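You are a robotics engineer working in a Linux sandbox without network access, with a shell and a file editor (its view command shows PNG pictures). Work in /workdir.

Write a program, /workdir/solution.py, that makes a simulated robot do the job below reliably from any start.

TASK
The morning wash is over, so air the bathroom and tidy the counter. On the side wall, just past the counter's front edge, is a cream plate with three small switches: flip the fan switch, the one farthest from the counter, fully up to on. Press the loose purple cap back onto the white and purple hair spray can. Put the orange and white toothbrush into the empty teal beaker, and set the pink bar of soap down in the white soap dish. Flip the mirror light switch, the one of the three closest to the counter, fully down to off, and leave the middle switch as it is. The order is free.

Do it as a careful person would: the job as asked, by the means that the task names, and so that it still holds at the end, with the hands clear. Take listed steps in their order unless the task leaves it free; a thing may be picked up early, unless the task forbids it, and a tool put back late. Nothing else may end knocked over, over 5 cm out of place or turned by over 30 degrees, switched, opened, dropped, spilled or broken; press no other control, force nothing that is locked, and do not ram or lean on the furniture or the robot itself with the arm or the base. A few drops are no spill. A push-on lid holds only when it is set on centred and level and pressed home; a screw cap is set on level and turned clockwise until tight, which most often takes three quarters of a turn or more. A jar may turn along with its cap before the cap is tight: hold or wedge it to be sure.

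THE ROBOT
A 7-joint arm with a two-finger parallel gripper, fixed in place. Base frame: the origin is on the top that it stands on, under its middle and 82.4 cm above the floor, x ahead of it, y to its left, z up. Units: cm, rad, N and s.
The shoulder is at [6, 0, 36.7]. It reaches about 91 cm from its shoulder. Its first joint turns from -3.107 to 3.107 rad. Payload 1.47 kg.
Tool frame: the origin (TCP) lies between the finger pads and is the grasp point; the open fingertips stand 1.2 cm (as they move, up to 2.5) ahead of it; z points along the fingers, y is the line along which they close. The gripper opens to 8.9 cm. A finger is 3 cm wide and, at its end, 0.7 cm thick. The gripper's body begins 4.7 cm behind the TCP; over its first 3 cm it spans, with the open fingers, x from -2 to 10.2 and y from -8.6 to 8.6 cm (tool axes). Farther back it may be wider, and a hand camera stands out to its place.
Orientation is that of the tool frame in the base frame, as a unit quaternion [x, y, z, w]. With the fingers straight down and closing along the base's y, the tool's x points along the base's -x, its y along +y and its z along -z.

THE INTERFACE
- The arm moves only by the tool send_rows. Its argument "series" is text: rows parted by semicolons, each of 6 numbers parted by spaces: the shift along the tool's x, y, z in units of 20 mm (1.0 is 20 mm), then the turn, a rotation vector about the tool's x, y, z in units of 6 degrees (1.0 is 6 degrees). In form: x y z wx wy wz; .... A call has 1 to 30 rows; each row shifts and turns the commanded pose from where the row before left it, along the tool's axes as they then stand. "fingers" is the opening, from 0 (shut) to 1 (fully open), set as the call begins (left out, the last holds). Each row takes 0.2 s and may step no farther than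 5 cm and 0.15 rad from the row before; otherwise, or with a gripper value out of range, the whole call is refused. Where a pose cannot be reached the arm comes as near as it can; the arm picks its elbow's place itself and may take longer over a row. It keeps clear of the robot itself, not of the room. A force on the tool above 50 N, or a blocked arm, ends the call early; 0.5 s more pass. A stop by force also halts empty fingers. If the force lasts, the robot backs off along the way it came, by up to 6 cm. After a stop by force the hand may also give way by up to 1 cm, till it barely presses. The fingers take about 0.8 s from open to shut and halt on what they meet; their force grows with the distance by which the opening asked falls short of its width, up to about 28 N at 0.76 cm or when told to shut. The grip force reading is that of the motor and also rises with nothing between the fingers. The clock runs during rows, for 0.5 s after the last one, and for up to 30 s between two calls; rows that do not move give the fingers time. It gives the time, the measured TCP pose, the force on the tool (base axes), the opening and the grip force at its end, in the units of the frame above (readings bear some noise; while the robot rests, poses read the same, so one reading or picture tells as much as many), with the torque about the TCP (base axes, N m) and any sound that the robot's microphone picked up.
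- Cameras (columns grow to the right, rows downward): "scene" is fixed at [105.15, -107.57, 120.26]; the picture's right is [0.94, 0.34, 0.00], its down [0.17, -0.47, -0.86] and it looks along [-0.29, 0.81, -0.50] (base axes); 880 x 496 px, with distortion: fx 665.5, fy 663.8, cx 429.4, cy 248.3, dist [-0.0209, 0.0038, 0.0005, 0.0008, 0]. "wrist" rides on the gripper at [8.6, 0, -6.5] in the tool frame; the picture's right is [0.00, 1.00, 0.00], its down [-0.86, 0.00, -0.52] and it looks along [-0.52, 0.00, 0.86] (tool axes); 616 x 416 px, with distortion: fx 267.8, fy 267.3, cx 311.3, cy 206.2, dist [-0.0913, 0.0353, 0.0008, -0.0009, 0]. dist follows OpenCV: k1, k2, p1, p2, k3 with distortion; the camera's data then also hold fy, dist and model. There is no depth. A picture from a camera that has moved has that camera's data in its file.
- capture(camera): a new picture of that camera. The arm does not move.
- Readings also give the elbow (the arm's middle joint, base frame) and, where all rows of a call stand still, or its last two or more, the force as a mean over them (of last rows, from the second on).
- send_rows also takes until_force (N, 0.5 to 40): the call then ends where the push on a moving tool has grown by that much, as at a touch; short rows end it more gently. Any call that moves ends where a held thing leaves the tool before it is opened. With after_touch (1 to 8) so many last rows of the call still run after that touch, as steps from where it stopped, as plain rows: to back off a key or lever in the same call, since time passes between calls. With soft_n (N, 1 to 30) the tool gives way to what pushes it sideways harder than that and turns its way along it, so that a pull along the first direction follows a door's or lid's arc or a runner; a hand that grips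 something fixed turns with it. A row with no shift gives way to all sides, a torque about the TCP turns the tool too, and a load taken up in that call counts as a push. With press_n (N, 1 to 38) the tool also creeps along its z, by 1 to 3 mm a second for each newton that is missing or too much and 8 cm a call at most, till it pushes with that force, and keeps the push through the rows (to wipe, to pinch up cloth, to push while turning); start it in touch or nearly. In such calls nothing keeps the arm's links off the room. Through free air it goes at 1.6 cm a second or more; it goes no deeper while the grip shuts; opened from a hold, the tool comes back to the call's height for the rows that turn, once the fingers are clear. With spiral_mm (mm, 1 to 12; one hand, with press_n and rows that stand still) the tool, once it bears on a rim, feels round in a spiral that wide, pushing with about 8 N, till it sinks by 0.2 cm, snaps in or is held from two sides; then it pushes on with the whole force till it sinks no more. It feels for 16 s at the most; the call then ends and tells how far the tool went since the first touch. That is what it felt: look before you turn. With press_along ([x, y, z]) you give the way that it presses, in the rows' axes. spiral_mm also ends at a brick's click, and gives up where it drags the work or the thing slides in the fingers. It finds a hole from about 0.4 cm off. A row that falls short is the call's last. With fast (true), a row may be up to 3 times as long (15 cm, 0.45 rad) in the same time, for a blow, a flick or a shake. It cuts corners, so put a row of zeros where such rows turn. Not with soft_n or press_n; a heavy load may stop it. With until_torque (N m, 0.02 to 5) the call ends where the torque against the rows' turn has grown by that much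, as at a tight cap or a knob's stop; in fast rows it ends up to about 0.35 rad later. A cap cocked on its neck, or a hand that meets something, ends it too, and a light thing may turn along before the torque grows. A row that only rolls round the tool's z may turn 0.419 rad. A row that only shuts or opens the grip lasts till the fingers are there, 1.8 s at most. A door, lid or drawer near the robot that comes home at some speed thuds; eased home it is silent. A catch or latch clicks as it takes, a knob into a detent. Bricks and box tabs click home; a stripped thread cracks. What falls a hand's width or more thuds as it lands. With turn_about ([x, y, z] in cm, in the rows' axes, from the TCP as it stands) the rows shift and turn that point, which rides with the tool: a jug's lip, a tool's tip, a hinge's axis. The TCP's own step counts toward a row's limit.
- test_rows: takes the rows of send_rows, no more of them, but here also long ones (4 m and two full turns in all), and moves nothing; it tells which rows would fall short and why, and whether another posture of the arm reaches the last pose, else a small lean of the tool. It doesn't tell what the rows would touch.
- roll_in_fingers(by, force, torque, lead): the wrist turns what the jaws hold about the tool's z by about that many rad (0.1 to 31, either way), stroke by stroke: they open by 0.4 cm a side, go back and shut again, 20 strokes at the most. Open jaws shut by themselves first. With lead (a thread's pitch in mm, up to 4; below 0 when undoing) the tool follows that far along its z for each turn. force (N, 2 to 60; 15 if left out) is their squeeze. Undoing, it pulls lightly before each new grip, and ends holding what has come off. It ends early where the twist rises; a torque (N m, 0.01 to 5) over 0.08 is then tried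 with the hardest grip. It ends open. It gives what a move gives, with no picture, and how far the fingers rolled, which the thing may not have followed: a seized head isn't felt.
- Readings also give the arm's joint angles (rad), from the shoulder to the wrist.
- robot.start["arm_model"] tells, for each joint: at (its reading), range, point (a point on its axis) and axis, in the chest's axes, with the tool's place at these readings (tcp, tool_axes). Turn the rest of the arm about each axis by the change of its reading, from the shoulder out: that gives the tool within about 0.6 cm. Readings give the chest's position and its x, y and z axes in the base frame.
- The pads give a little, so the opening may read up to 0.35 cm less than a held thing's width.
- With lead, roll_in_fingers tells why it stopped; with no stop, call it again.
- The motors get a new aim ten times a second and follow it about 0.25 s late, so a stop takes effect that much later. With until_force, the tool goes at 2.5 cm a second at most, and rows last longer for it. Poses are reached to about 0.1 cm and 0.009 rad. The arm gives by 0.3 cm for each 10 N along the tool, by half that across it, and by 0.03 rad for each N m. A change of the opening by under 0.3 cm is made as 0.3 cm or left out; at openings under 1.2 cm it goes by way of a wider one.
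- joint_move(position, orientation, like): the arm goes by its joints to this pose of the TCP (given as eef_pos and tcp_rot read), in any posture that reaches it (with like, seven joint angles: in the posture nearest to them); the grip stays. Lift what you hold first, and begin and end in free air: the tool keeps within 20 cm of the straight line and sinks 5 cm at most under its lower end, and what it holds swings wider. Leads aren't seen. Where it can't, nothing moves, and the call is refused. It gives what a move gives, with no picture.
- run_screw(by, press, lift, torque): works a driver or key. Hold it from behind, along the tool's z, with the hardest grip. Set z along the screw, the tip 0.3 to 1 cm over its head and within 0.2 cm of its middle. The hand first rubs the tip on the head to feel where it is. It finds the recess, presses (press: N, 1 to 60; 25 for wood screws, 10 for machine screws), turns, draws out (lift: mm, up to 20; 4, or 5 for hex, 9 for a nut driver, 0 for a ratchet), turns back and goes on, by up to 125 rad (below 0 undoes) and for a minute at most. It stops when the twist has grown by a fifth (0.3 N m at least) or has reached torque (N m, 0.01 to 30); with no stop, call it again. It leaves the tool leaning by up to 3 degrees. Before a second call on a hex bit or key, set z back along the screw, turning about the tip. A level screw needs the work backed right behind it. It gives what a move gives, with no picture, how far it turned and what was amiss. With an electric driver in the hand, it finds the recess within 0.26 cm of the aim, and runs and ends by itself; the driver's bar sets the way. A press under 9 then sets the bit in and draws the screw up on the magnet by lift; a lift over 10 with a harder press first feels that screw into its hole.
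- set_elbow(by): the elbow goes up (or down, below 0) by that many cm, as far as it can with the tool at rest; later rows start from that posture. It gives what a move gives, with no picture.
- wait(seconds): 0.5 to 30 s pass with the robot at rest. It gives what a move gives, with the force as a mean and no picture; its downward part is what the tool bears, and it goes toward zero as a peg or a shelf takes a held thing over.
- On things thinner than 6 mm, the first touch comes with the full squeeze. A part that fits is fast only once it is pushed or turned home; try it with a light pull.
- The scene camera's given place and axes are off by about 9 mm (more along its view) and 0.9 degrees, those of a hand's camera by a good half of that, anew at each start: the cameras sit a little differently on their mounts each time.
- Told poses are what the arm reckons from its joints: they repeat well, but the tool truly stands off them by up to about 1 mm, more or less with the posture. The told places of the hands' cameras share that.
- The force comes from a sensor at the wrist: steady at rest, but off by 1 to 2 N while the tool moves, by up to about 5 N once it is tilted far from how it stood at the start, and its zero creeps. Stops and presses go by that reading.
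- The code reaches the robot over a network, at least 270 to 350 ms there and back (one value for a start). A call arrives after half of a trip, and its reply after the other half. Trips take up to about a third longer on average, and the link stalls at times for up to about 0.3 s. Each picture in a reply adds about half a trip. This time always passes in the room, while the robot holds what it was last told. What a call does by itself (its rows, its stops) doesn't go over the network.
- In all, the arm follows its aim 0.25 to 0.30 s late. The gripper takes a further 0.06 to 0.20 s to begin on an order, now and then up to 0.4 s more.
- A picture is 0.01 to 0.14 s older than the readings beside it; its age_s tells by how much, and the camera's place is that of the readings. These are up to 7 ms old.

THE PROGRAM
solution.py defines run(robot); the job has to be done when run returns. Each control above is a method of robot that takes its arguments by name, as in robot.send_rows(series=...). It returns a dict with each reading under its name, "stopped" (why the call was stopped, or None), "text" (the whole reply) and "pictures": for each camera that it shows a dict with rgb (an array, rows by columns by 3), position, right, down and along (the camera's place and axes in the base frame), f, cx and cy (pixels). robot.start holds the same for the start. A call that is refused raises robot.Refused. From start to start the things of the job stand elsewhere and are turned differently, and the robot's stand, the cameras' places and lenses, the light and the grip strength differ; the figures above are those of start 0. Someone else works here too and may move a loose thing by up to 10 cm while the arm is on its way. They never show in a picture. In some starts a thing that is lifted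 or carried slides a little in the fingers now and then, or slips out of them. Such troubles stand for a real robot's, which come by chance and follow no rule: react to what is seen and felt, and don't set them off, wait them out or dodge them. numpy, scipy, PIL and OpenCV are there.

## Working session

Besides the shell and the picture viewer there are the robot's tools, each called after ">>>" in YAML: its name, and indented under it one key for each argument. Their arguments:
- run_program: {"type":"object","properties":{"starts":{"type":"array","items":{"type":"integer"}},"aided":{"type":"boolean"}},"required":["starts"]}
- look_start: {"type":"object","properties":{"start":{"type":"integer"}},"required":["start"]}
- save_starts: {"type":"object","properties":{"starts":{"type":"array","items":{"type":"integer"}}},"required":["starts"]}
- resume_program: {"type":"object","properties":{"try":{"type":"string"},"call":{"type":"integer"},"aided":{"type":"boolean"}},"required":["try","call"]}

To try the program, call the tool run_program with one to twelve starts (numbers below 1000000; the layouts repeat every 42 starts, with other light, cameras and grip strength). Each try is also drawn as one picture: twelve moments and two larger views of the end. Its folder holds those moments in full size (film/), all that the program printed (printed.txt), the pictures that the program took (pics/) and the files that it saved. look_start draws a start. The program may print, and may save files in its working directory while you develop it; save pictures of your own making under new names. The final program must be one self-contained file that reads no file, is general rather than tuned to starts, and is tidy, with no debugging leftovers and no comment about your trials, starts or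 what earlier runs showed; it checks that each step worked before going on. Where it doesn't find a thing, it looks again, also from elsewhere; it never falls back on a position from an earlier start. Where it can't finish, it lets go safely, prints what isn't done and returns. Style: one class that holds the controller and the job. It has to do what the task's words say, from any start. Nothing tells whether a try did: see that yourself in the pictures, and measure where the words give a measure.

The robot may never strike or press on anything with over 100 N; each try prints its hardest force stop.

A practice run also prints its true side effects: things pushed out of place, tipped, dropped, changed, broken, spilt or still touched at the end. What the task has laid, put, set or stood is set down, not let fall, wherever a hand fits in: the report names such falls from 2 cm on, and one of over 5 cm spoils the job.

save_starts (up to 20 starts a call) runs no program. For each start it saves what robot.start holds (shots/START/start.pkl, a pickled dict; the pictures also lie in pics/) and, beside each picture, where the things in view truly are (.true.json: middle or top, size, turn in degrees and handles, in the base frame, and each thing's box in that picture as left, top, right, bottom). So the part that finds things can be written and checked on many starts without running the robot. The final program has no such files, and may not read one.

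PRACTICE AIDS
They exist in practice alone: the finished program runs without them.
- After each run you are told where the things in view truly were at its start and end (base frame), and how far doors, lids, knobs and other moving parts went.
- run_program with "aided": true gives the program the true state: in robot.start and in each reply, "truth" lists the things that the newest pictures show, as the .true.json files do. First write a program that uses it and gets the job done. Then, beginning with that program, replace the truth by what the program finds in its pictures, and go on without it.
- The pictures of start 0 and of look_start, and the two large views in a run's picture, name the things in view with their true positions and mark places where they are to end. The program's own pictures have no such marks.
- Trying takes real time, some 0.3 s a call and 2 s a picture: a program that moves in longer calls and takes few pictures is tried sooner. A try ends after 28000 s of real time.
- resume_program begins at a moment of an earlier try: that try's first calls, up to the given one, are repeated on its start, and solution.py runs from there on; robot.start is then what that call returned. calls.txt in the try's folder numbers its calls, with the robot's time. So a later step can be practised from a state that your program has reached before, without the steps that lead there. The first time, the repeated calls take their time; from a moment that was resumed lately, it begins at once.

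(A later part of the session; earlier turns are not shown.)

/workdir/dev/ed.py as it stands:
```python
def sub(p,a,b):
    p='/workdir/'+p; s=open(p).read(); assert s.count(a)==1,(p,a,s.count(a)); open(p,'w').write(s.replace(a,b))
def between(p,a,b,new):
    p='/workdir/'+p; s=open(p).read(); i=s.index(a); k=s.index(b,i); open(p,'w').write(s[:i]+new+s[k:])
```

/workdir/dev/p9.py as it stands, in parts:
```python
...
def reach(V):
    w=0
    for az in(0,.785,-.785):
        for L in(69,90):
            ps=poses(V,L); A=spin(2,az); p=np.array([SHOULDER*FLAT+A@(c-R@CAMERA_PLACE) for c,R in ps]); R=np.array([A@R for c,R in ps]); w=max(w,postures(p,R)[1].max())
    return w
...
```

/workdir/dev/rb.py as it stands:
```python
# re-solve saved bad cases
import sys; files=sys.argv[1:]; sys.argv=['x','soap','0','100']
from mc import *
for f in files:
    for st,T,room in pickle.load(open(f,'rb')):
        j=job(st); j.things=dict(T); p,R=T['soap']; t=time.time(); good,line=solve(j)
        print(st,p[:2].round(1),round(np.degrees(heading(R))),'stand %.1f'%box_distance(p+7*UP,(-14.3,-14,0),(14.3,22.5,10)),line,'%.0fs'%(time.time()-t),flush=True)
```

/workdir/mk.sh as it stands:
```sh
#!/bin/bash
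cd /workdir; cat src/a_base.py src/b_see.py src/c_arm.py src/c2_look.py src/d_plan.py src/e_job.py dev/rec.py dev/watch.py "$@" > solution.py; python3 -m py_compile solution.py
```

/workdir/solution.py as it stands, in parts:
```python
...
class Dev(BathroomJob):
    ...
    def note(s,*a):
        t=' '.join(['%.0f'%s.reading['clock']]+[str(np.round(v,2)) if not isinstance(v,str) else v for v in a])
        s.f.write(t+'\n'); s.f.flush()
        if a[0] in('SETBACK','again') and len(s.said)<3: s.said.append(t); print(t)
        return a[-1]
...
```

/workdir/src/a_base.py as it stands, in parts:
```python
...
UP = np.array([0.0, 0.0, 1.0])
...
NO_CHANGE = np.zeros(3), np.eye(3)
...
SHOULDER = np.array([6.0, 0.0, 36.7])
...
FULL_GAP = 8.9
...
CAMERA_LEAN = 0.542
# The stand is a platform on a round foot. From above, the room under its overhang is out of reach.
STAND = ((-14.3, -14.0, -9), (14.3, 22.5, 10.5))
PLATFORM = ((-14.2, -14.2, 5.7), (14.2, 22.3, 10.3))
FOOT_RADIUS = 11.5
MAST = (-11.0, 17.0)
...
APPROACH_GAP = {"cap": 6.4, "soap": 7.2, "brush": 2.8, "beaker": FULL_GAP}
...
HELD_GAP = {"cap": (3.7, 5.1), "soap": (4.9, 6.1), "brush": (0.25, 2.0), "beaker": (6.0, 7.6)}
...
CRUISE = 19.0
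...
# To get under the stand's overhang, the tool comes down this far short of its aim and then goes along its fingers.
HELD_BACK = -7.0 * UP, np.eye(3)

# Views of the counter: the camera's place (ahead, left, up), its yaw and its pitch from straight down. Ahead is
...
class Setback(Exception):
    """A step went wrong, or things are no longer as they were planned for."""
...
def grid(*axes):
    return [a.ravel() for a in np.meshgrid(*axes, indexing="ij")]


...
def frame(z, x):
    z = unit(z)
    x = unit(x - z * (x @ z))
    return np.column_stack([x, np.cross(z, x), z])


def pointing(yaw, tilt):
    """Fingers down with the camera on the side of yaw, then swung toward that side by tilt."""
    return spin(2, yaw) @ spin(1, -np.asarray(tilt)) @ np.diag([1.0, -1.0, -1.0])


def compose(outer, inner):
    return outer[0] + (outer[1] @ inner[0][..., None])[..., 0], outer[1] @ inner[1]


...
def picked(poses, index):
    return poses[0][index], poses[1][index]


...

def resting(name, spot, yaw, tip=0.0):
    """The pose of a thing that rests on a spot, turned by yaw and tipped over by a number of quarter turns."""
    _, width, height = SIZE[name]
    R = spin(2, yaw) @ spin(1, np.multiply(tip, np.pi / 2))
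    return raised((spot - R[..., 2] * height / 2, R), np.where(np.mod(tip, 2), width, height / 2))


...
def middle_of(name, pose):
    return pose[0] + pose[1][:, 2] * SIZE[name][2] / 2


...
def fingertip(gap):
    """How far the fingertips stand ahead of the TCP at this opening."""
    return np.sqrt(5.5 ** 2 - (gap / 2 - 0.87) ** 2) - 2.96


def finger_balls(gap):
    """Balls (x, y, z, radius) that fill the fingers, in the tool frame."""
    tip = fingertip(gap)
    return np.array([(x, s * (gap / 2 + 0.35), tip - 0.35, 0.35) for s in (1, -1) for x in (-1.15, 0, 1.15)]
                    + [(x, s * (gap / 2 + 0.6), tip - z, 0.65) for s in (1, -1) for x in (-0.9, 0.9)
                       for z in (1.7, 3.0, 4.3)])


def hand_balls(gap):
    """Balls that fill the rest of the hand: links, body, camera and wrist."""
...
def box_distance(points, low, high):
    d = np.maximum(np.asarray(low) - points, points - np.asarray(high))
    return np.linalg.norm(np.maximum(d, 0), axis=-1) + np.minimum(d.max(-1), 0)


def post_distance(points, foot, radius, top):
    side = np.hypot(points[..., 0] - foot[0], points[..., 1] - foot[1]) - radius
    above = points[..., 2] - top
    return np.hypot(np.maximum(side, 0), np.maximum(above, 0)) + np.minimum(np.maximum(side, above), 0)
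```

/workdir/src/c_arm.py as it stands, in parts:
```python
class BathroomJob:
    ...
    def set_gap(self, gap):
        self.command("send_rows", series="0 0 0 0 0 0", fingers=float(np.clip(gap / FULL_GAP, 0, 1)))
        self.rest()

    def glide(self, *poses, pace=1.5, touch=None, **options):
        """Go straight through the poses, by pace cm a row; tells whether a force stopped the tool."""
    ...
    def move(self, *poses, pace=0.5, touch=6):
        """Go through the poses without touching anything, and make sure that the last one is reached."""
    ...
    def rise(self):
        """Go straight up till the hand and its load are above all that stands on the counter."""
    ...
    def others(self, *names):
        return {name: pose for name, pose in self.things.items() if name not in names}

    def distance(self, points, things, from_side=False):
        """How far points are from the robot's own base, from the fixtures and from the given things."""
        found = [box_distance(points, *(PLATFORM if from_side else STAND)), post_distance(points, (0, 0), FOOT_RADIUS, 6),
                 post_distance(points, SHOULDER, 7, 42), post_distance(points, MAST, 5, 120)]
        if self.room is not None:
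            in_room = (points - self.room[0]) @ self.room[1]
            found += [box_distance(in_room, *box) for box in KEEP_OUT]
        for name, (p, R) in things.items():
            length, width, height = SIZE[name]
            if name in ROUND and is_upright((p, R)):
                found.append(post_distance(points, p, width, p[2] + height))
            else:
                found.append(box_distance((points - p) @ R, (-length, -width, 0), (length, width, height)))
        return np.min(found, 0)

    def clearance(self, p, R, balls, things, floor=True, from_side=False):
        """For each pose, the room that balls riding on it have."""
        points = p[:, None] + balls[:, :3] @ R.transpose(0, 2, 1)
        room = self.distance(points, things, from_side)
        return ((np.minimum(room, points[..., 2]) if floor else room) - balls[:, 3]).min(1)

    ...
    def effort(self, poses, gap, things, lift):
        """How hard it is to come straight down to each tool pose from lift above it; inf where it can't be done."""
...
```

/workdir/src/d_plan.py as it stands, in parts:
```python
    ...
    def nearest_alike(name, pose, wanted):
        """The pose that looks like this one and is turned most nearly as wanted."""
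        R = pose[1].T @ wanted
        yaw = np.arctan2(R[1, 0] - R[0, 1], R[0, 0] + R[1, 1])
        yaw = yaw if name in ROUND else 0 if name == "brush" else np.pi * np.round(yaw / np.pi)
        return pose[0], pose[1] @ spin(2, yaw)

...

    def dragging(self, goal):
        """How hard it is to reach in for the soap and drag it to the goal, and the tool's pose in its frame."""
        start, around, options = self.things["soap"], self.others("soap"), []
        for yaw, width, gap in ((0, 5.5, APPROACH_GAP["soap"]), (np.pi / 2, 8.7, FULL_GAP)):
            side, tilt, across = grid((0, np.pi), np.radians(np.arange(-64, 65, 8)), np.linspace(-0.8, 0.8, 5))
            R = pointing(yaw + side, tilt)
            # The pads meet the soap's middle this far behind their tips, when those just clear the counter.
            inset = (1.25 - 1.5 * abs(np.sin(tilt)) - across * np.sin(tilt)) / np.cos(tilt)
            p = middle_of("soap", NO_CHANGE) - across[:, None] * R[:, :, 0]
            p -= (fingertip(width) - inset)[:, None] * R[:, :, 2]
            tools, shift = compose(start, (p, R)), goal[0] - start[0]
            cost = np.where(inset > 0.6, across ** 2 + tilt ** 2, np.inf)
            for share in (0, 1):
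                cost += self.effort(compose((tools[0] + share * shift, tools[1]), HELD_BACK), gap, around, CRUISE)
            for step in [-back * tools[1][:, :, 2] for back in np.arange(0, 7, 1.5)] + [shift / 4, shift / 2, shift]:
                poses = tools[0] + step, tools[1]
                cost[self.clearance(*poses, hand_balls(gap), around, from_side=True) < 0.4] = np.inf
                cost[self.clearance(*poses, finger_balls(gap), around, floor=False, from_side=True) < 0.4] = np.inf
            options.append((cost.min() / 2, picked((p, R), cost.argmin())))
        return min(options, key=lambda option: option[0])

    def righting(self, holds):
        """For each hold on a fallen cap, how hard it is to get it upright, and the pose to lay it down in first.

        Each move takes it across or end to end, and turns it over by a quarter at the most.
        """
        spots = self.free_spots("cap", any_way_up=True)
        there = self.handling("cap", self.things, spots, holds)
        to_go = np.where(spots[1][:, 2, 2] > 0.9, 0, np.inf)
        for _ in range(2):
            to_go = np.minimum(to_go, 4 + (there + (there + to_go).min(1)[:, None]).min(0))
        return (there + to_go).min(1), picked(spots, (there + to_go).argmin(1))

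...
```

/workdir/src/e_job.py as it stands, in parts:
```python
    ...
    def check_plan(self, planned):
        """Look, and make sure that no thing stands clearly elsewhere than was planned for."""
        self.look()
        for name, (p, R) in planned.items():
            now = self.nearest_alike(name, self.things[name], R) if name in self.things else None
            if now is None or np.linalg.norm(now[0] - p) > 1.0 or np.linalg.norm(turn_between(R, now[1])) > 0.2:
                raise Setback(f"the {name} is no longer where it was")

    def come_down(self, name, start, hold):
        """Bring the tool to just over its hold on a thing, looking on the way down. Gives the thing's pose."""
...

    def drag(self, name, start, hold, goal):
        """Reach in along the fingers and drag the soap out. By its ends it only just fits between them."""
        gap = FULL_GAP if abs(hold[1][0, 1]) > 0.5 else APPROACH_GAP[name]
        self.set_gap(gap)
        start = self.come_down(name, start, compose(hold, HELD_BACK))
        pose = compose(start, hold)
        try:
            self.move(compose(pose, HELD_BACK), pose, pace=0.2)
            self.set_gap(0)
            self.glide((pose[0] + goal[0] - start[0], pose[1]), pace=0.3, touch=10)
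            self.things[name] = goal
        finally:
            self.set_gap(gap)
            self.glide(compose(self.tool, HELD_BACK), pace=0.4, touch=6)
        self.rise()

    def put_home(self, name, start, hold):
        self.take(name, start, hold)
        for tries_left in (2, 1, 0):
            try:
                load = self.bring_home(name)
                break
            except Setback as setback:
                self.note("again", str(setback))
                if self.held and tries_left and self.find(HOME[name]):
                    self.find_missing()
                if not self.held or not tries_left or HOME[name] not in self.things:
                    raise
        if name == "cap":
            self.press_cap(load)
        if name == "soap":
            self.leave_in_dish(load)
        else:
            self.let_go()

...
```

```bash
cd /workdir; python3 - <<'E'
import sys; sys.path.insert(0,'dev')
from ed import *
between('src/e_job.py','    def drag(self, name, start, hold, goal):','    def put_home(','''    def drag(self, name, start, hold, goal):
        """Reach in along the fingers and drag the soap out. By its ends it only just fits between them."""
        planned, gap = dict(self.things), FULL_GAP if abs(hold[1][0, 1]) > 0.5 else APPROACH_GAP[name]
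        self.set_gap(gap)
        pose = compose(self.come_down(name, start, drawn_back(hold, REACH_IN)), hold)
        try:
            self.move(drawn_back(pose, REACH_IN), drawn_back(pose, REACH_IN / 2))
            self.check_plan(planned)
            self.move(compose(self.nearest_alike(name, self.things[name], start[1]), hold), pace=0.2)
            self.set_gap(0)
            if self.gap < HELD_GAP[name][0]:
                raise Setback(f"the fingers missed the {name}")
            self.glide((pose[0] + goal[0] - start[0], pose[1]), pace=0.3, touch=10)
            self.things[name] = goal
        finally:
            self.set_gap(gap)
            self.glide(drawn_back(self.tool, REACH_IN), pace=0.4, touch=6)
        self.rise()

''')
sub('src/a_base.py','HELD_BACK = -7.0 * UP, np.eye(3)\n','REACH_IN = 7.0\n')
sub('src/a_base.py','''def resting(name''','''def drawn_back(pose, length):
    return pose[0] - length * pose[1][..., 2], pose[1]


def resting(name''')
between('src/d_plan.py','    def dragging(self, goal):','    def righting(self, holds):','''    def dragging(self, goal):
        """How hard it is to reach in for the soap and drag it to the goal, and the tool's pose in its frame.

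        The fingers take it by its sides or by its ends, and may get under the stand's overhang for that.
        """
        start, around, options = self.things["soap"], self.others("soap"), []
        side, tilt, across = grid((0, np.pi), np.radians(np.arange(-64, 65, 8)), np.linspace(-0.8, 0.8, 5))
        # The pads meet the soap's middle this far behind their tips, when those just clear the counter.
        inset = (1.25 - 1.5 * abs(np.sin(tilt)) - across * np.sin(tilt)) / np.cos(tilt)
        for yaw, width, gap in ((0, 5.5, APPROACH_GAP["soap"]), (np.pi / 2, 8.4, FULL_GAP)):
            R, spot = pointing(yaw + side, tilt), np.c_[across, 0 * across, fingertip(width) - inset]
            holds = compose((middle_of("soap", NO_CHANGE), R), (-spot, np.eye(3)))
            first, last = compose(start, holds), compose(goal, holds)
            cost = np.where(inset > 0.6, across ** 2 + tilt ** 2, np.inf)
            cost += sum(self.effort(drawn_back(tools, REACH_IN), gap, around, CRUISE) for tools in (first, last))
            path = [drawn_back(first, length) for length in np.arange(0, REACH_IN, 1.5)]
            path += [(first[0] + share * (last[0] - first[0]), first[1]) for share in (0.25, 0.5, 1)]
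            for tools, (balls, floor) in itertools.product(path, ((hand_balls(gap), True), (finger_balls(gap), False))):
                cost[self.clearance(*tools, balls, around, floor, from_side=True) < 0.4] = np.inf
            options.append((cost.min() / 2, picked(holds, cost.argmin())))
        return min(options, key=lambda option: option[0])

''')
sub('src/c_arm.py','''        """How far points are from the robot's own base, from the fixtures and from the given things."""
        found = [box_distance(points, *(PLATFORM if from_side else STAND)), post_distance(points, (0, 0), FOOT_RADIUS, 6),
                 post_distance(points, SHOULDER, 7, 42), post_distance(points, MAST, 5, 120)]
''','''        """How far points are from the robot's own base, from the fixtures and from the given things.

        The room under the stand's overhang counts as free only for what comes from the side.
        """
        found = [box_distance(points, *(PLATFORM if from_side else STAND)), post_distance(points, MAST, 5, 120),
                 post_distance(points, (0, 0), FOOT_RADIUS, 6), post_distance(points, SHOULDER, 7, 42)]
''')
sub('src/a_base.py','# The stand is a platform on a round foot. From above, the room under its overhang is out of reach.\n','# The stand as a whole, and its two parts: a platform that overhangs a round foot.\n')
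E
python3 dev/strip.py /tmp/final.py; diff old/solution_059.py /tmp/final.py; (python3 dev/rb.py /tmp/bad2_soap_100.pkl > /tmp/m1.txt &  python3 dev/rb.py /tmp/bad2_soap_101.pkl > /tmp/m2.txt; wait); cat /tmp/m1.txt /tmp/m2.txt | grep -c drag; python3 dev/tp.py > /tmp/t1.txt; diff <(sed 's/ ([0-9]*s)//' /tmp/t0.txt) <(sed 's/ ([0-9]*s)//' /tmp/t1.txt) && echo plans same
```

```text
1533 lines; long: []
31a32
> # The stand as a whole, and its two parts: a platform that overhangs a round foot.
32a34,35
> PLATFORM = ((-14.2, -14.2, 5.7), (14.2, 22.3, 10.3))
> FOOT_RADIUS = 11.5
58a62,63
> # To get under the stand's overhang, the tool comes down this far short of its aim and then goes along its fingers.
> REACH_IN = 7.0
149a155,158
> def drawn_back(pose, length):
>     return pose[0] - length * pose[1][..., 2], pose[1]
> 
> 
628,631c637,643
<     def distance(self, points, things):
<         """How far points are from the robot's own base, from the fixtures and from the given things."""
<         found = [box_distance(points, *STAND), post_distance(points, SHOULDER, 7, 42),
<                  post_distance(points, MAST, 5, 120)]
---
>     def distance(self, points, things, from_side=False):
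>         """How far points are from the robot's own base, from the fixtures and from the given things.
> 
>         The room under the stand's overhang counts as free only for what comes from the side.
>         """
>         found = [box_distance(points, *(PLATFORM if from_side else STAND)), post_distance(points, MAST, 5, 120),
>                  post_distance(points, (0, 0), FOOT_RADIUS, 6), post_distance(points, SHOULDER, 7, 42)]
643c655
<     def clearance(self, p, R, balls, things, floor=True):
---
>     def clearance(self, p, R, balls, things, floor=True, from_side=False):
646c658
<         room = self.distance(points, things)
---
>         room = self.distance(points, things, from_side)
702c714
<                 shown &= self.distance(rays, things).min(0) > 0.15
---
>                 shown &= self.distance(rays, things, from_side=True).min(0) > 0.15
1077a1090,1111
>     def dragging(self, goal):
>         """How hard it is to reach in for the soap and drag it to the goal, and the tool's pose in its frame.
> 
>         The fingers take it by its sides or by its ends, and may get under the stand's overhang for that.
>         """
>         start, around, options = self.things["soap"], self.others("soap"), []
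>         side, tilt, across = grid((0, np.pi), np.radians(np.arange(-64, 65, 8)), np.linspace(-0.8, 0.8, 5))
>         # The pads meet the soap's middle this far behind their tips, when those just clear the counter.
>         inset = (1.25 - 1.5 * abs(np.sin(tilt)) - across * np.sin(tilt)) / np.cos(tilt)
>         for yaw, width, gap in ((0, 5.5, APPROACH_GAP["soap"]), (np.pi / 2, 8.4, FULL_GAP)):
>             R, spot = pointing(yaw + side, tilt), np.c_[across, 0 * across, fingertip(width) - inset]
>             holds = compose((middle_of("soap", NO_CHANGE), R), (-spot, np.eye(3)))
>             first, last = compose(start, holds), compose(goal, holds)
>             cost = np.where(inset > 0.6, across ** 2 + tilt ** 2, np.inf)
>             cost += sum(self.effort(drawn_back(tools, REACH_IN), gap, around, CRUISE) for tools in (first, last))
>             path = [drawn_back(first, length) for length in np.arange(0, REACH_IN, 1.5)]
>             path += [(first[0] + share * (last[0] - first[0]), first[1]) for share in (0.25, 0.5, 1)]
>             for tools, (balls, floor) in itertools.product(path, ((hand_balls(gap), True), (finger_balls(gap), False))):
>                 cost[self.clearance(*tools, balls, around, floor, from_side=True) < 0.4] = np.inf
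>             options.append((cost.min() / 2, picked(holds, cost.argmin())))
>         return min(options, key=lambda option: option[0])
> 
1131c1165,1168
<             return cost, (self.push, name, self.things[name], hold, goal)
---
>             if np.isfinite(cost) or name == "dish":
>                 return cost, (self.push, name, self.things[name], hold, goal)
>             cost, hold = self.dragging(goal)
>             return cost + 4, (self.drag, name, self.things[name], hold, goal)
1269a1307,1325
>         self.rise()
> 
>     def drag(self, name, start, hold, goal):
>         """Reach in along the fingers and drag the soap out. By its ends it only just fits between them."""
>         planned, gap = dict(self.things), FULL_GAP if abs(hold[1][0, 1]) > 0.5 else APPROACH_GAP[name]
>         self.set_gap(gap)
>         pose = compose(self.come_down(name, start, drawn_back(hold, REACH_IN)), hold)
>         try:
>             self.move(drawn_back(pose, REACH_IN), drawn_back(pose, REACH_IN / 2))
>             self.check_plan(planned)
>             self.move(compose(self.nearest_alike(name, self.things[name], start[1]), hold), pace=0.2)
>             self.set_gap(0)
>             if self.gap < HELD_GAP[name][0]:
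>                 raise Setback(f"the fingers missed the {name}")
>             self.glide((pose[0] + goal[0] - start[0], pose[1]), pace=0.3, touch=10)
>             self.things[name] = goal
>         finally:
>             self.set_gap(gap)
>             self.glide(drawn_back(self.tool, REACH_IN), pace=0.4, touch=6)
26
plans same
```

```bash
cd /workdir; ./mk.sh dev/inject3.py
```

```text
(no output)
```

>>> run_program:
  starts: [3238,3271,3245,3254,3237,3242]
  aided: true

```text
start 3238: the program ran to its end; ended at 612 s after 320 calls; force stops 0; side effects: none; picture: runs/061_start3238/film.png
truly, at the start (base frame, cm): fan switch middle [88.4, -36.6, 32.0], turned to -26.0 degrees (shut -26.0, open 26.0); hair spray can middle [82.3, 3.8, 7.7], turned 59.0 degrees; toothbrush middle [50.4, -7.1, 0.8], turned 165.0 degrees; tooth beaker middle [70.8, -7.5, 5.0], turned 128.0 degrees; bar of soap middle [22.7, 7.4, 1.5], turned 86.0 degrees; soap dish middle [34.7, -5.4, 1.2], turned 85.0 degrees; mirror light switch middle [88.4, -27.4, 33.2], turned to 26.0 degrees (shut -26.0, open 26.0); refill cap middle [30.0, 38.5, 18.9], turned -6.0 degrees
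truly, at the end (base frame, cm): fan switch middle [88.4, -36.6, 32.0], turned to -26.0 degrees (shut -26.0, open 26.0); hair spray can middle [82.3, 3.8, 7.7], turned 59.0 degrees; toothbrush middle [50.4, -7.1, 0.8], turned 165.0 degrees; tooth beaker middle [70.8, -7.5, 5.0], turned 128.0 degrees; bar of soap middle [34.8, -5.7, 2.4], turned -95.0 degrees; soap dish middle [34.7, -5.4, 1.2], turned 85.0 degrees; mirror light switch middle [88.4, -27.4, 33.2], turned to 26.0 degrees (shut -26.0, open 26.0); hairbrush middle [43.5, 14.6, 2.0], turned 4.0 degrees; dryer nozzle middle [33.5, 23.7, 2.8], turned -54.0 degrees; hair dryer middle [42.6, 31.6, 2.6], turned -54.0 degrees; refill cap middle [30.0, 38.5, 18.9], turned -6.0 degrees; comb middle [17.0, 25.5, 0.2], turned -7.0 degrees; hair dryer switch middle [43.8, 34.6, 2.3], slid to -0.0 (shut 0.0, open 3.0); soap refill bottle middle [30.0, 38.5, 9.8], turned -6.0 degrees; lid middle [75.0, 8.0, 2.1], turned 0.0 degrees
truly, parts that move: fan switch turns from -26 (shut) to 26 (open) degrees: -26 at the start, -26 to -26 on the way, -26 at the end; mirror light switch turns from -26 (shut) to 26 (open) degrees: 26 at the start, 26 to 26 on the way, 26 at the end; hair dryer switch slides from 0 (shut) to 30 (open) mm: -0 at the start, -0 to -0 on the way, -0 at the end; ceiling light switch turns from -26 (shut) to 26 (open) degrees: 26 at the start, 26 to 26 on the way, 26 at the end; top right drawer slides from 0 (shut) to 420 (open) mm: 0 at the start, 0 to 0 on the way, 0 at the end; right cupboard door turns from 0 (shut) to 105 (open) degrees: 0 at the start, 0 to 0 on the way, 0 at the end
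86 SETBACK the brush is no longer where it was
inject (14.9, 13.5, 82) None
350 SETBACK the soap is no longer where it was
None

start 3271: the program ran to its end; ended at 370 s after 192 calls; force stops 0; side effects: none; picture: runs/061_start3271/film.png
truly, at the start (base frame, cm): fan switch middle [92.0, 40.2, 32.0], turned to -26.0 degrees (shut -26.0, open 26.0); hair spray can middle [63.6, 58.5, 7.7], turned 8.0 degrees; toothbrush middle [65.1, 45.3, 0.8], turned -132.0 degrees; tooth beaker middle [43.3, 56.0, 5.0], turned 104.0 degrees; bar of soap middle [24.5, 14.6, 1.5], turned 72.0 degrees; soap dish middle [32.5, 38.2, 1.2], turned 45.0 degrees; mirror light switch middle [85.5, 46.7, 33.2], turned to 26.0 degrees (shut -26.0, open 26.0); refill cap middle [-2.5, 52.0, 18.9], turned 39.0 degrees
truly, at the end (base frame, cm): fan switch middle [92.0, 40.2, 32.0], turned to -26.0 degrees (shut -26.0, open 26.0); hair spray can middle [63.6, 58.5, 7.7], turned 8.0 degrees; toothbrush middle [65.1, 45.3, 0.8], turned -132.0 degrees; tooth beaker middle [43.3, 56.0, 5.0], turned 104.0 degrees; bar of soap middle [32.4, 38.3, 2.4], turned 45.0 degrees; soap dish middle [32.5, 38.2, 1.2], turned 45.0 degrees; mirror light switch middle [85.5, 46.7, 33.2], turned to 26.0 degrees (shut -26.0, open 26.0); hairbrush middle [24.0, 44.6, 2.0], turned 49.0 degrees; dryer nozzle middle [10.4, 44.0, 2.8], turned -9.0 degrees; hair dryer middle [11.3, 56.0, 2.6], turned -9.0 degrees; refill cap middle [-2.5, 52.0, 18.9], turned 39.0 degrees; hair dryer switch middle [10.1, 59.0, 2.3], slid to -0.0 (shut 0.0, open 3.0); soap refill bottle middle [-2.5, 52.0, 9.8], turned 39.0 degrees; comb middle [-2.5, 33.6, 0.2], turned 38.0 degrees; lid middle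 [50.9, 62.2, 2.1], turned 45.0 degrees; hair dryer cord middle [31.5, 71.8, 1.8]
truly, parts that move: fan switch turns from -26 (shut) to 26 (open) degrees: -26 at the start, -26 to -26 on the way, -26 at the end; mirror light switch turns from -26 (shut) to 26 (open) degrees: 26 at the start, 26 to 26 on the way, 26 at the end; ceiling light switch turns from -26 (shut) to 26 (open) degrees: 26 at the start, 26 to 26 on the way, 26 at the end; right cupboard door turns from 0 (shut) to 105 (open) degrees: 0 at the start, 0 to 0 on the way, 0 at the end; left cupboard door turns from 0 (shut) to 105 (open) degrees: 0 at the start, 0 to 0 on the way, 0 at the end; top right drawer slides from 0 (shut) to 420 (open) mm: 0 at the start, 0 to 0 on the way, 0 at the end; hair dryer switch slides from 0 (shut) to 30 (open) mm: -0 at the start, -0 to -0 on the way, -0 at the end
inject (15.5, 11.1, 68) None
None

start 3245: the program ran to its end; ended at 651 s after 330 calls; force stops 0; side effects: none; picture: runs/061_start3245/film.png
truly, at the start (base frame, cm): fan switch middle [92.0, 40.2, 32.0], turned to -26.0 degrees (shut -26.0, open 26.0); hair spray can middle [58.9, 59.3, 7.7], turned 108.0 degrees; toothbrush middle [49.8, 35.2, 0.8], turned 92.0 degrees; tooth beaker middle [54.7, 49.1, 5.0], turned 57.0 degrees; bar of soap middle [16.1, 19.4, 1.5], turned -37.0 degrees; soap dish middle [29.1, 24.9, 1.2], turned -58.0 degrees; mirror light switch middle [85.5, 46.7, 33.2], turned to 26.0 degrees (shut -26.0, open 26.0)
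truly, at the end (base frame, cm): fan switch middle [92.0, 40.2, 32.0], turned to -26.0 degrees (shut -26.0, open 26.0); hair spray can middle [58.9, 59.3, 7.7], turned 108.0 degrees; toothbrush middle [49.8, 35.2, 0.8], turned 92.0 degrees; tooth beaker middle [54.7, 49.1, 5.0], turned 57.0 degrees; bar of soap middle [29.1, 24.9, 2.4], turned 121.0 degrees; soap dish middle [29.1, 24.9, 1.2], turned -58.0 degrees; mirror light switch middle [85.5, 46.7, 33.2], turned to 26.0 degrees (shut -26.0, open 26.0); hairbrush middle [24.0, 44.6, 2.0], turned 49.0 degrees; dryer nozzle middle [10.4, 44.0, 2.8], turned -9.0 degrees; hair dryer middle [11.3, 56.0, 2.6], turned -9.0 degrees; comb middle [-2.5, 33.6, 0.2], turned 38.0 degrees
truly, parts that move: fan switch turns from -26 (shut) to 26 (open) degrees: -26 at the start, -26 to -26 on the way, -26 at the end; mirror light switch turns from -26 (shut) to 26 (open) degrees: 26 at the start, 26 to 26 on the way, 26 at the end; hair dryer switch slides from 0 (shut) to 30 (open) mm: -0 at the start, -0 to -0 on the way, -0 at the end; ceiling light switch turns from -26 (shut) to 26 (open) degrees: 26 at the start, 26 to 26 on the way, 26 at the end; right cupboard door turns from 0 (shut) to 105 (open) degrees: 0 at the start, 0 to 0 on the way, 0 at the end; left cupboard door turns from 0 (shut) to 105 (open) degrees: 0 at the start, 0 to 0 on the way, 0 at the end; top right drawer slides from 0 (shut) to 420 (open) mm: 0 at the start, 0 to 0 on the way, 0 at the end
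250 SETBACK the soap is no longer where it was
inject (16.4, 12.2, -27) None
None

start 3254: the program ran to its end; ended at 570 s after 291 calls; force stops 0; side effects: none; picture: runs/061_start3254/film.png
truly, at the start (base frame, cm): fan switch middle [84.9, 33.1, 32.0], turned to -26.0 degrees (shut -26.0, open 26.0); hair spray can middle [48.0, 41.4, 7.7], turned 67.0 degrees; toothbrush middle [58.5, 40.8, 0.8], turned -146.0 degrees; tooth beaker middle [38.1, 49.1, 5.0], turned 128.0 degrees; bar of soap middle [18.1, 19.7, 1.5], turned 164.0 degrees; soap dish middle [35.3, 21.6, 1.2], turned 36.0 degrees; mirror light switch middle [78.4, 39.6, 33.2], turned to 26.0 degrees (shut -26.0, open 26.0); refill cap middle [-9.5, 44.9, 18.9], turned 39.0 degrees
truly, at the end (base frame, cm): fan switch middle [84.9, 33.1, 32.0], turned to -26.0 degrees (shut -26.0, open 26.0); hair spray can middle [48.0, 41.4, 7.7], turned 67.0 degrees; toothbrush middle [58.5, 40.8, 0.8], turned -146.0 degrees; tooth beaker middle [38.1, 49.1, 5.0], turned 128.0 degrees; bar of soap middle [35.2, 21.6, 2.4], turned -144.0 degrees; soap dish middle [35.3, 21.6, 1.2], turned 36.0 degrees; mirror light switch middle [78.4, 39.6, 33.2], turned to 26.0 degrees (shut -26.0, open 26.0); hairbrush middle [16.9, 37.5, 2.0], turned 49.0 degrees; dryer nozzle middle [3.4, 36.9, 2.8], turned -9.0 degrees; lid middle [43.9, 55.1, 2.1], turned 45.0 degrees; hair dryer middle [4.2, 49.0, 2.6], turned -9.0 degrees
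truly, parts that move: fan switch turns from -26 (shut) to 26 (open) degrees: -26 at the start, -26 to -26 on the way, -26 at the end; mirror light switch turns from -26 (shut) to 26 (open) degrees: 26 at the start, 26 to 26 on the way, 26 at the end; ceiling light switch turns from -26 (shut) to 26 (open) degrees: 26 at the start, 26 to 26 on the way, 26 at the end; top right drawer slides from 0 (shut) to 420 (open) mm: 0 at the start, 0 to 0 on the way, 0 at the end; hair dryer switch slides from 0 (shut) to 30 (open) mm: -0 at the start, -0 to -0 on the way, -0 at the end; right cupboard door turns from 0 (shut) to 105 (open) degrees: 0 at the start, 0 to 0 on the way, 0 at the end
inject (15, 14.5, 164) None
374 SETBACK the soap is no longer where it was
None

start 3237: the program ran to its end; ended at 419 s after 212 calls; force stops 0; side effects: none; picture: runs/061_start3237/film.png
truly, at the start (base frame, cm): fan switch middle [88.4, 36.6, 32.0], turned to -26.0 degrees (shut -26.0, open 26.0); hair spray can middle [59.0, 55.4, 7.7], turned -173.0 degrees; toothbrush middle [50.4, 39.9, 0.8], turned 137.0 degrees; tooth beaker middle [38.9, 50.2, 5.0], turned 45.0 degrees; bar of soap middle [19.6, 21.0, 1.5], turned -55.0 degrees; soap dish middle [29.0, 34.6, 1.2], turned 45.0 degrees; mirror light switch middle [81.9, 43.1, 33.2], turned to 26.0 degrees (shut -26.0, open 26.0)
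truly, at the end (base frame, cm): fan switch middle [88.4, 36.6, 32.0], turned to -26.0 degrees (shut -26.0, open 26.0); hair spray can middle [59.0, 55.4, 7.7], turned -173.0 degrees; toothbrush middle [50.4, 39.9, 0.8], turned 137.0 degrees; tooth beaker middle [38.9, 50.2, 5.0], turned 45.0 degrees; bar of soap middle [29.1, 34.7, 2.4], turned 44.0 degrees; soap dish middle [29.0, 34.6, 1.2], turned 45.0 degrees; mirror light switch middle [81.9, 43.1, 33.2], turned to 26.0 degrees (shut -26.0, open 26.0); hairbrush middle [20.4, 41.1, 2.0], turned 49.0 degrees; hair dryer middle [7.8, 52.5, 2.6], turned -9.0 degrees; dryer nozzle middle [6.9, 40.4, 2.8], turned -9.0 degrees; refill cap middle [-6.0, 48.4, 18.9], turned 39.0 degrees; hair dryer switch middle [6.5, 55.5, 2.3], slid to -0.0 (shut 0.0, open 3.0); lid middle [47.4, 58.7, 2.1], turned 45.0 degrees; soap refill bottle middle [-6.0, 48.4, 9.8], turned 39.0 degrees; hair dryer cord middle [28.0, 68.3, 1.8]; comb middle [-6.0, 30.1, 0.2], turned 38.0 degrees
truly, parts that move: fan switch turns from -26 (shut) to 26 (open) degrees: -26 at the start, -26 to -26 on the way, -26 at the end; mirror light switch turns from -26 (shut) to 26 (open) degrees: 26 at the start, 26 to 26 on the way, 26 at the end; ceiling light switch turns from -26 (shut) to 26 (open) degrees: 26 at the start, 26 to 26 on the way, 26 at the end; hair dryer switch slides from 0 (shut) to 30 (open) mm: -0 at the start, -0 to -0 on the way, -0 at the end; top right drawer slides from 0 (shut) to 420 (open) mm: 0 at the start, 0 to 0 on the way, 0 at the end; right cupboard door turns from 0 (shut) to 105 (open) degrees: 0 at the start, 0 to 0 on the way, 0 at the end
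inject (16.6, 12.9, -50) None
None

start 3242: the program ran to its end; ended at 380 s after 198 calls; force stops 0; side effects: none; picture: runs/061_start3242/film.png
truly, at the start (base frame, cm): fan switch middle [83.4, -36.6, 32.0], turned to -26.0 degrees (shut -26.0, open 26.0); hair spray can middle [77.7, 0.5, 7.7], turned 30.0 degrees; toothbrush middle [51.6, -10.9, 0.8], turned 4.0 degrees; tooth beaker middle [54.2, 0.7, 5.0], turned -116.0 degrees; bar of soap middle [20.4, 5.7, 1.5], turned 13.0 degrees; soap dish middle [27.3, -10.4, 1.2], turned -124.0 degrees; mirror light switch middle [83.4, -27.4, 33.2], turned to 26.0 degrees (shut -26.0, open 26.0)
truly, at the end (base frame, cm): fan switch middle [83.4, -36.6, 32.0], turned to -26.0 degrees (shut -26.0, open 26.0); hair spray can middle [77.7, 0.5, 7.7], turned 30.0 degrees; toothbrush middle [51.6, -10.9, 0.8], turned 4.0 degrees; tooth beaker middle [54.2, 0.7, 5.0], turned -116.0 degrees; bar of soap middle [27.2, -10.1, 2.4], turned 56.0 degrees; soap dish middle [27.3, -10.4, 1.2], turned -124.0 degrees; mirror light switch middle [83.4, -27.4, 33.2], turned to 26.0 degrees (shut -26.0, open 26.0); hairbrush middle [38.5, 14.6, 2.0], turned 4.0 degrees
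truly, parts that move: fan switch turns from -26 (shut) to 26 (open) degrees: -26 at the start, -26 to -26 on the way, -26 at the end; mirror light switch turns from -26 (shut) to 26 (open) degrees: 26 at the start, 26 to 26 on the way, 26 at the end; hair dryer switch slides from 0 (shut) to 30 (open) mm: -0 at the start, -0 to -0 on the way, -0 at the end; ceiling light switch turns from -26 (shut) to 26 (open) degrees: 26 at the start, 26 to 26 on the way, 26 at the end; top right drawer slides from 0 (shut) to 420 (open) mm: 0 at the start, 0 to 0 on the way, 0 at the end; shampoo bottle flip lid turns from 0 (shut) to 150 (open) degrees: -0 at the start, -0 to -0 on the way, -0 at the end; right cupboard door turns from 0 (shut) to 105 (open) degrees: 0 at the start, 0 to 0 on the way, 0 at the end
inject (16.3, 11.4, 19) None
None
```

```bash
cd /workdir; for s in 3238 3245 3254; do echo == $s; grep -B7 -A4 SETBACK runs/061_start$s/notes.txt | grep -v "T err" | cut -c1-110; done; grep -h "look soap" runs/061_*/notes.txt | awk '{print $4,$5}' | sort -n | head -20 | tr '\n' ';'
```

```text
== 3238
80 look brush 0.82 0.66 [0.25 0.25 0.  ]
86 pic 10 check_plan
86 look dish 0.74 0.68 [0.15 0.25 0.  ]
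86 look soap 0.98 1.0 [0.   0.05 0.  ]
86 look brush 0.37 0.37 [-2.6   1.65  0.  ]
86 SETBACK the brush is no longer where it was
98 pic 11 find
98 look beaker 0.88 0.08 [-0.15 -0.05  0.  ]
98 look dish 0.97 0.77 [ 0.  -0.2  0. ]
--
350 T MOVED soap [-4.5 -8.7  0. ] tilt 0 tcp [ 0.12 -0.07  5.51]
350 pic 30 check_plan
350 look dish 0.97 0.84 [0.05 0.15 0.  ]
350 look brush 0.68 0.13 [-1.6 -1.2  0. ]
350 look soap 0.06 1.0 [-2.05 -2.05  0.  ]
350 SETBACK the soap is no longer where it was
364 pic 31 find
364 look dish 1.04 0.89 [-0.15 -0.25  0.  ]
364 look brush 0.0 0.0 [0. 0. 0.]
== 3245
241 T MOVED soap [-5.2  5.6  0. ] tilt 0 tcp [ 2.4  -1.32  4.16]
241 pic 21 check_plan
241 look dish 0.85 0.42 [-0.65  1.35  0.  ]
241 look brush 0.0 0.0 [0. 0. 0.]
241 look soap 0.18 1.0 [-1.15  2.55  0.  ]
250 SETBACK the soap is no longer where it was
262 pic 22 find
262 look dish 1.01 0.84 [-0.15  0.25  0.  ]
262 in dish 0.0 0.89 [0.12 0.1  0.9 ]
== 3254
374 T MOVED soap [-4.4  3.5  0. ] tilt 0 tcp [0.12 0.07 5.42]
374 pic 30 check_plan
374 look beaker 0.0 0.0 [0. 0. 0.]
374 look can 0.0 0.0 [0. 0. 0.]
374 look dish 0.0 0.0 [0. 0. 0.]
374 look soap 0.22 1.0 [-1.8  2.1  0. ]
374 SETBACK the soap is no longer where it was
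388 pic 31 find
388 look dish 1.06 0.93 [ 0.05 -0.05  0.  ]
388 in dish 0.0 1.0 [0.  0.  0.9]
0.06 1.0;0.18 1.0;0.18 1.0;0.22 1.0;0.61 1.0;0.63 1.0;0.7 1.0;0.72 1.0;0.78 1.0;0.79 1.0;0.8 1.0;0.81 1.0;0.82 1.0;0.82 1.0;0.82 1.0;0.84 0.91;0.86 0.86;0.86 1.0;0.87 0.91;0.87 1.0;
```

```bash
cd /workdir; python3 dev/strip.py solution.py; python3 -m py_compile solution.py; grep -c "note(" solution.py; cp solution.py old/solution_062.py; cp -r src old/src_062; sed -n 100,104p runs/059_start135/calls.txt | cut -c1-200
```

```text
1533 lines; long: []
0
100 187.5 s wait
101 187.8 s capture
102 204.2 s send_rows
103 205.5 s wait
104 207.6 s joint_move
```

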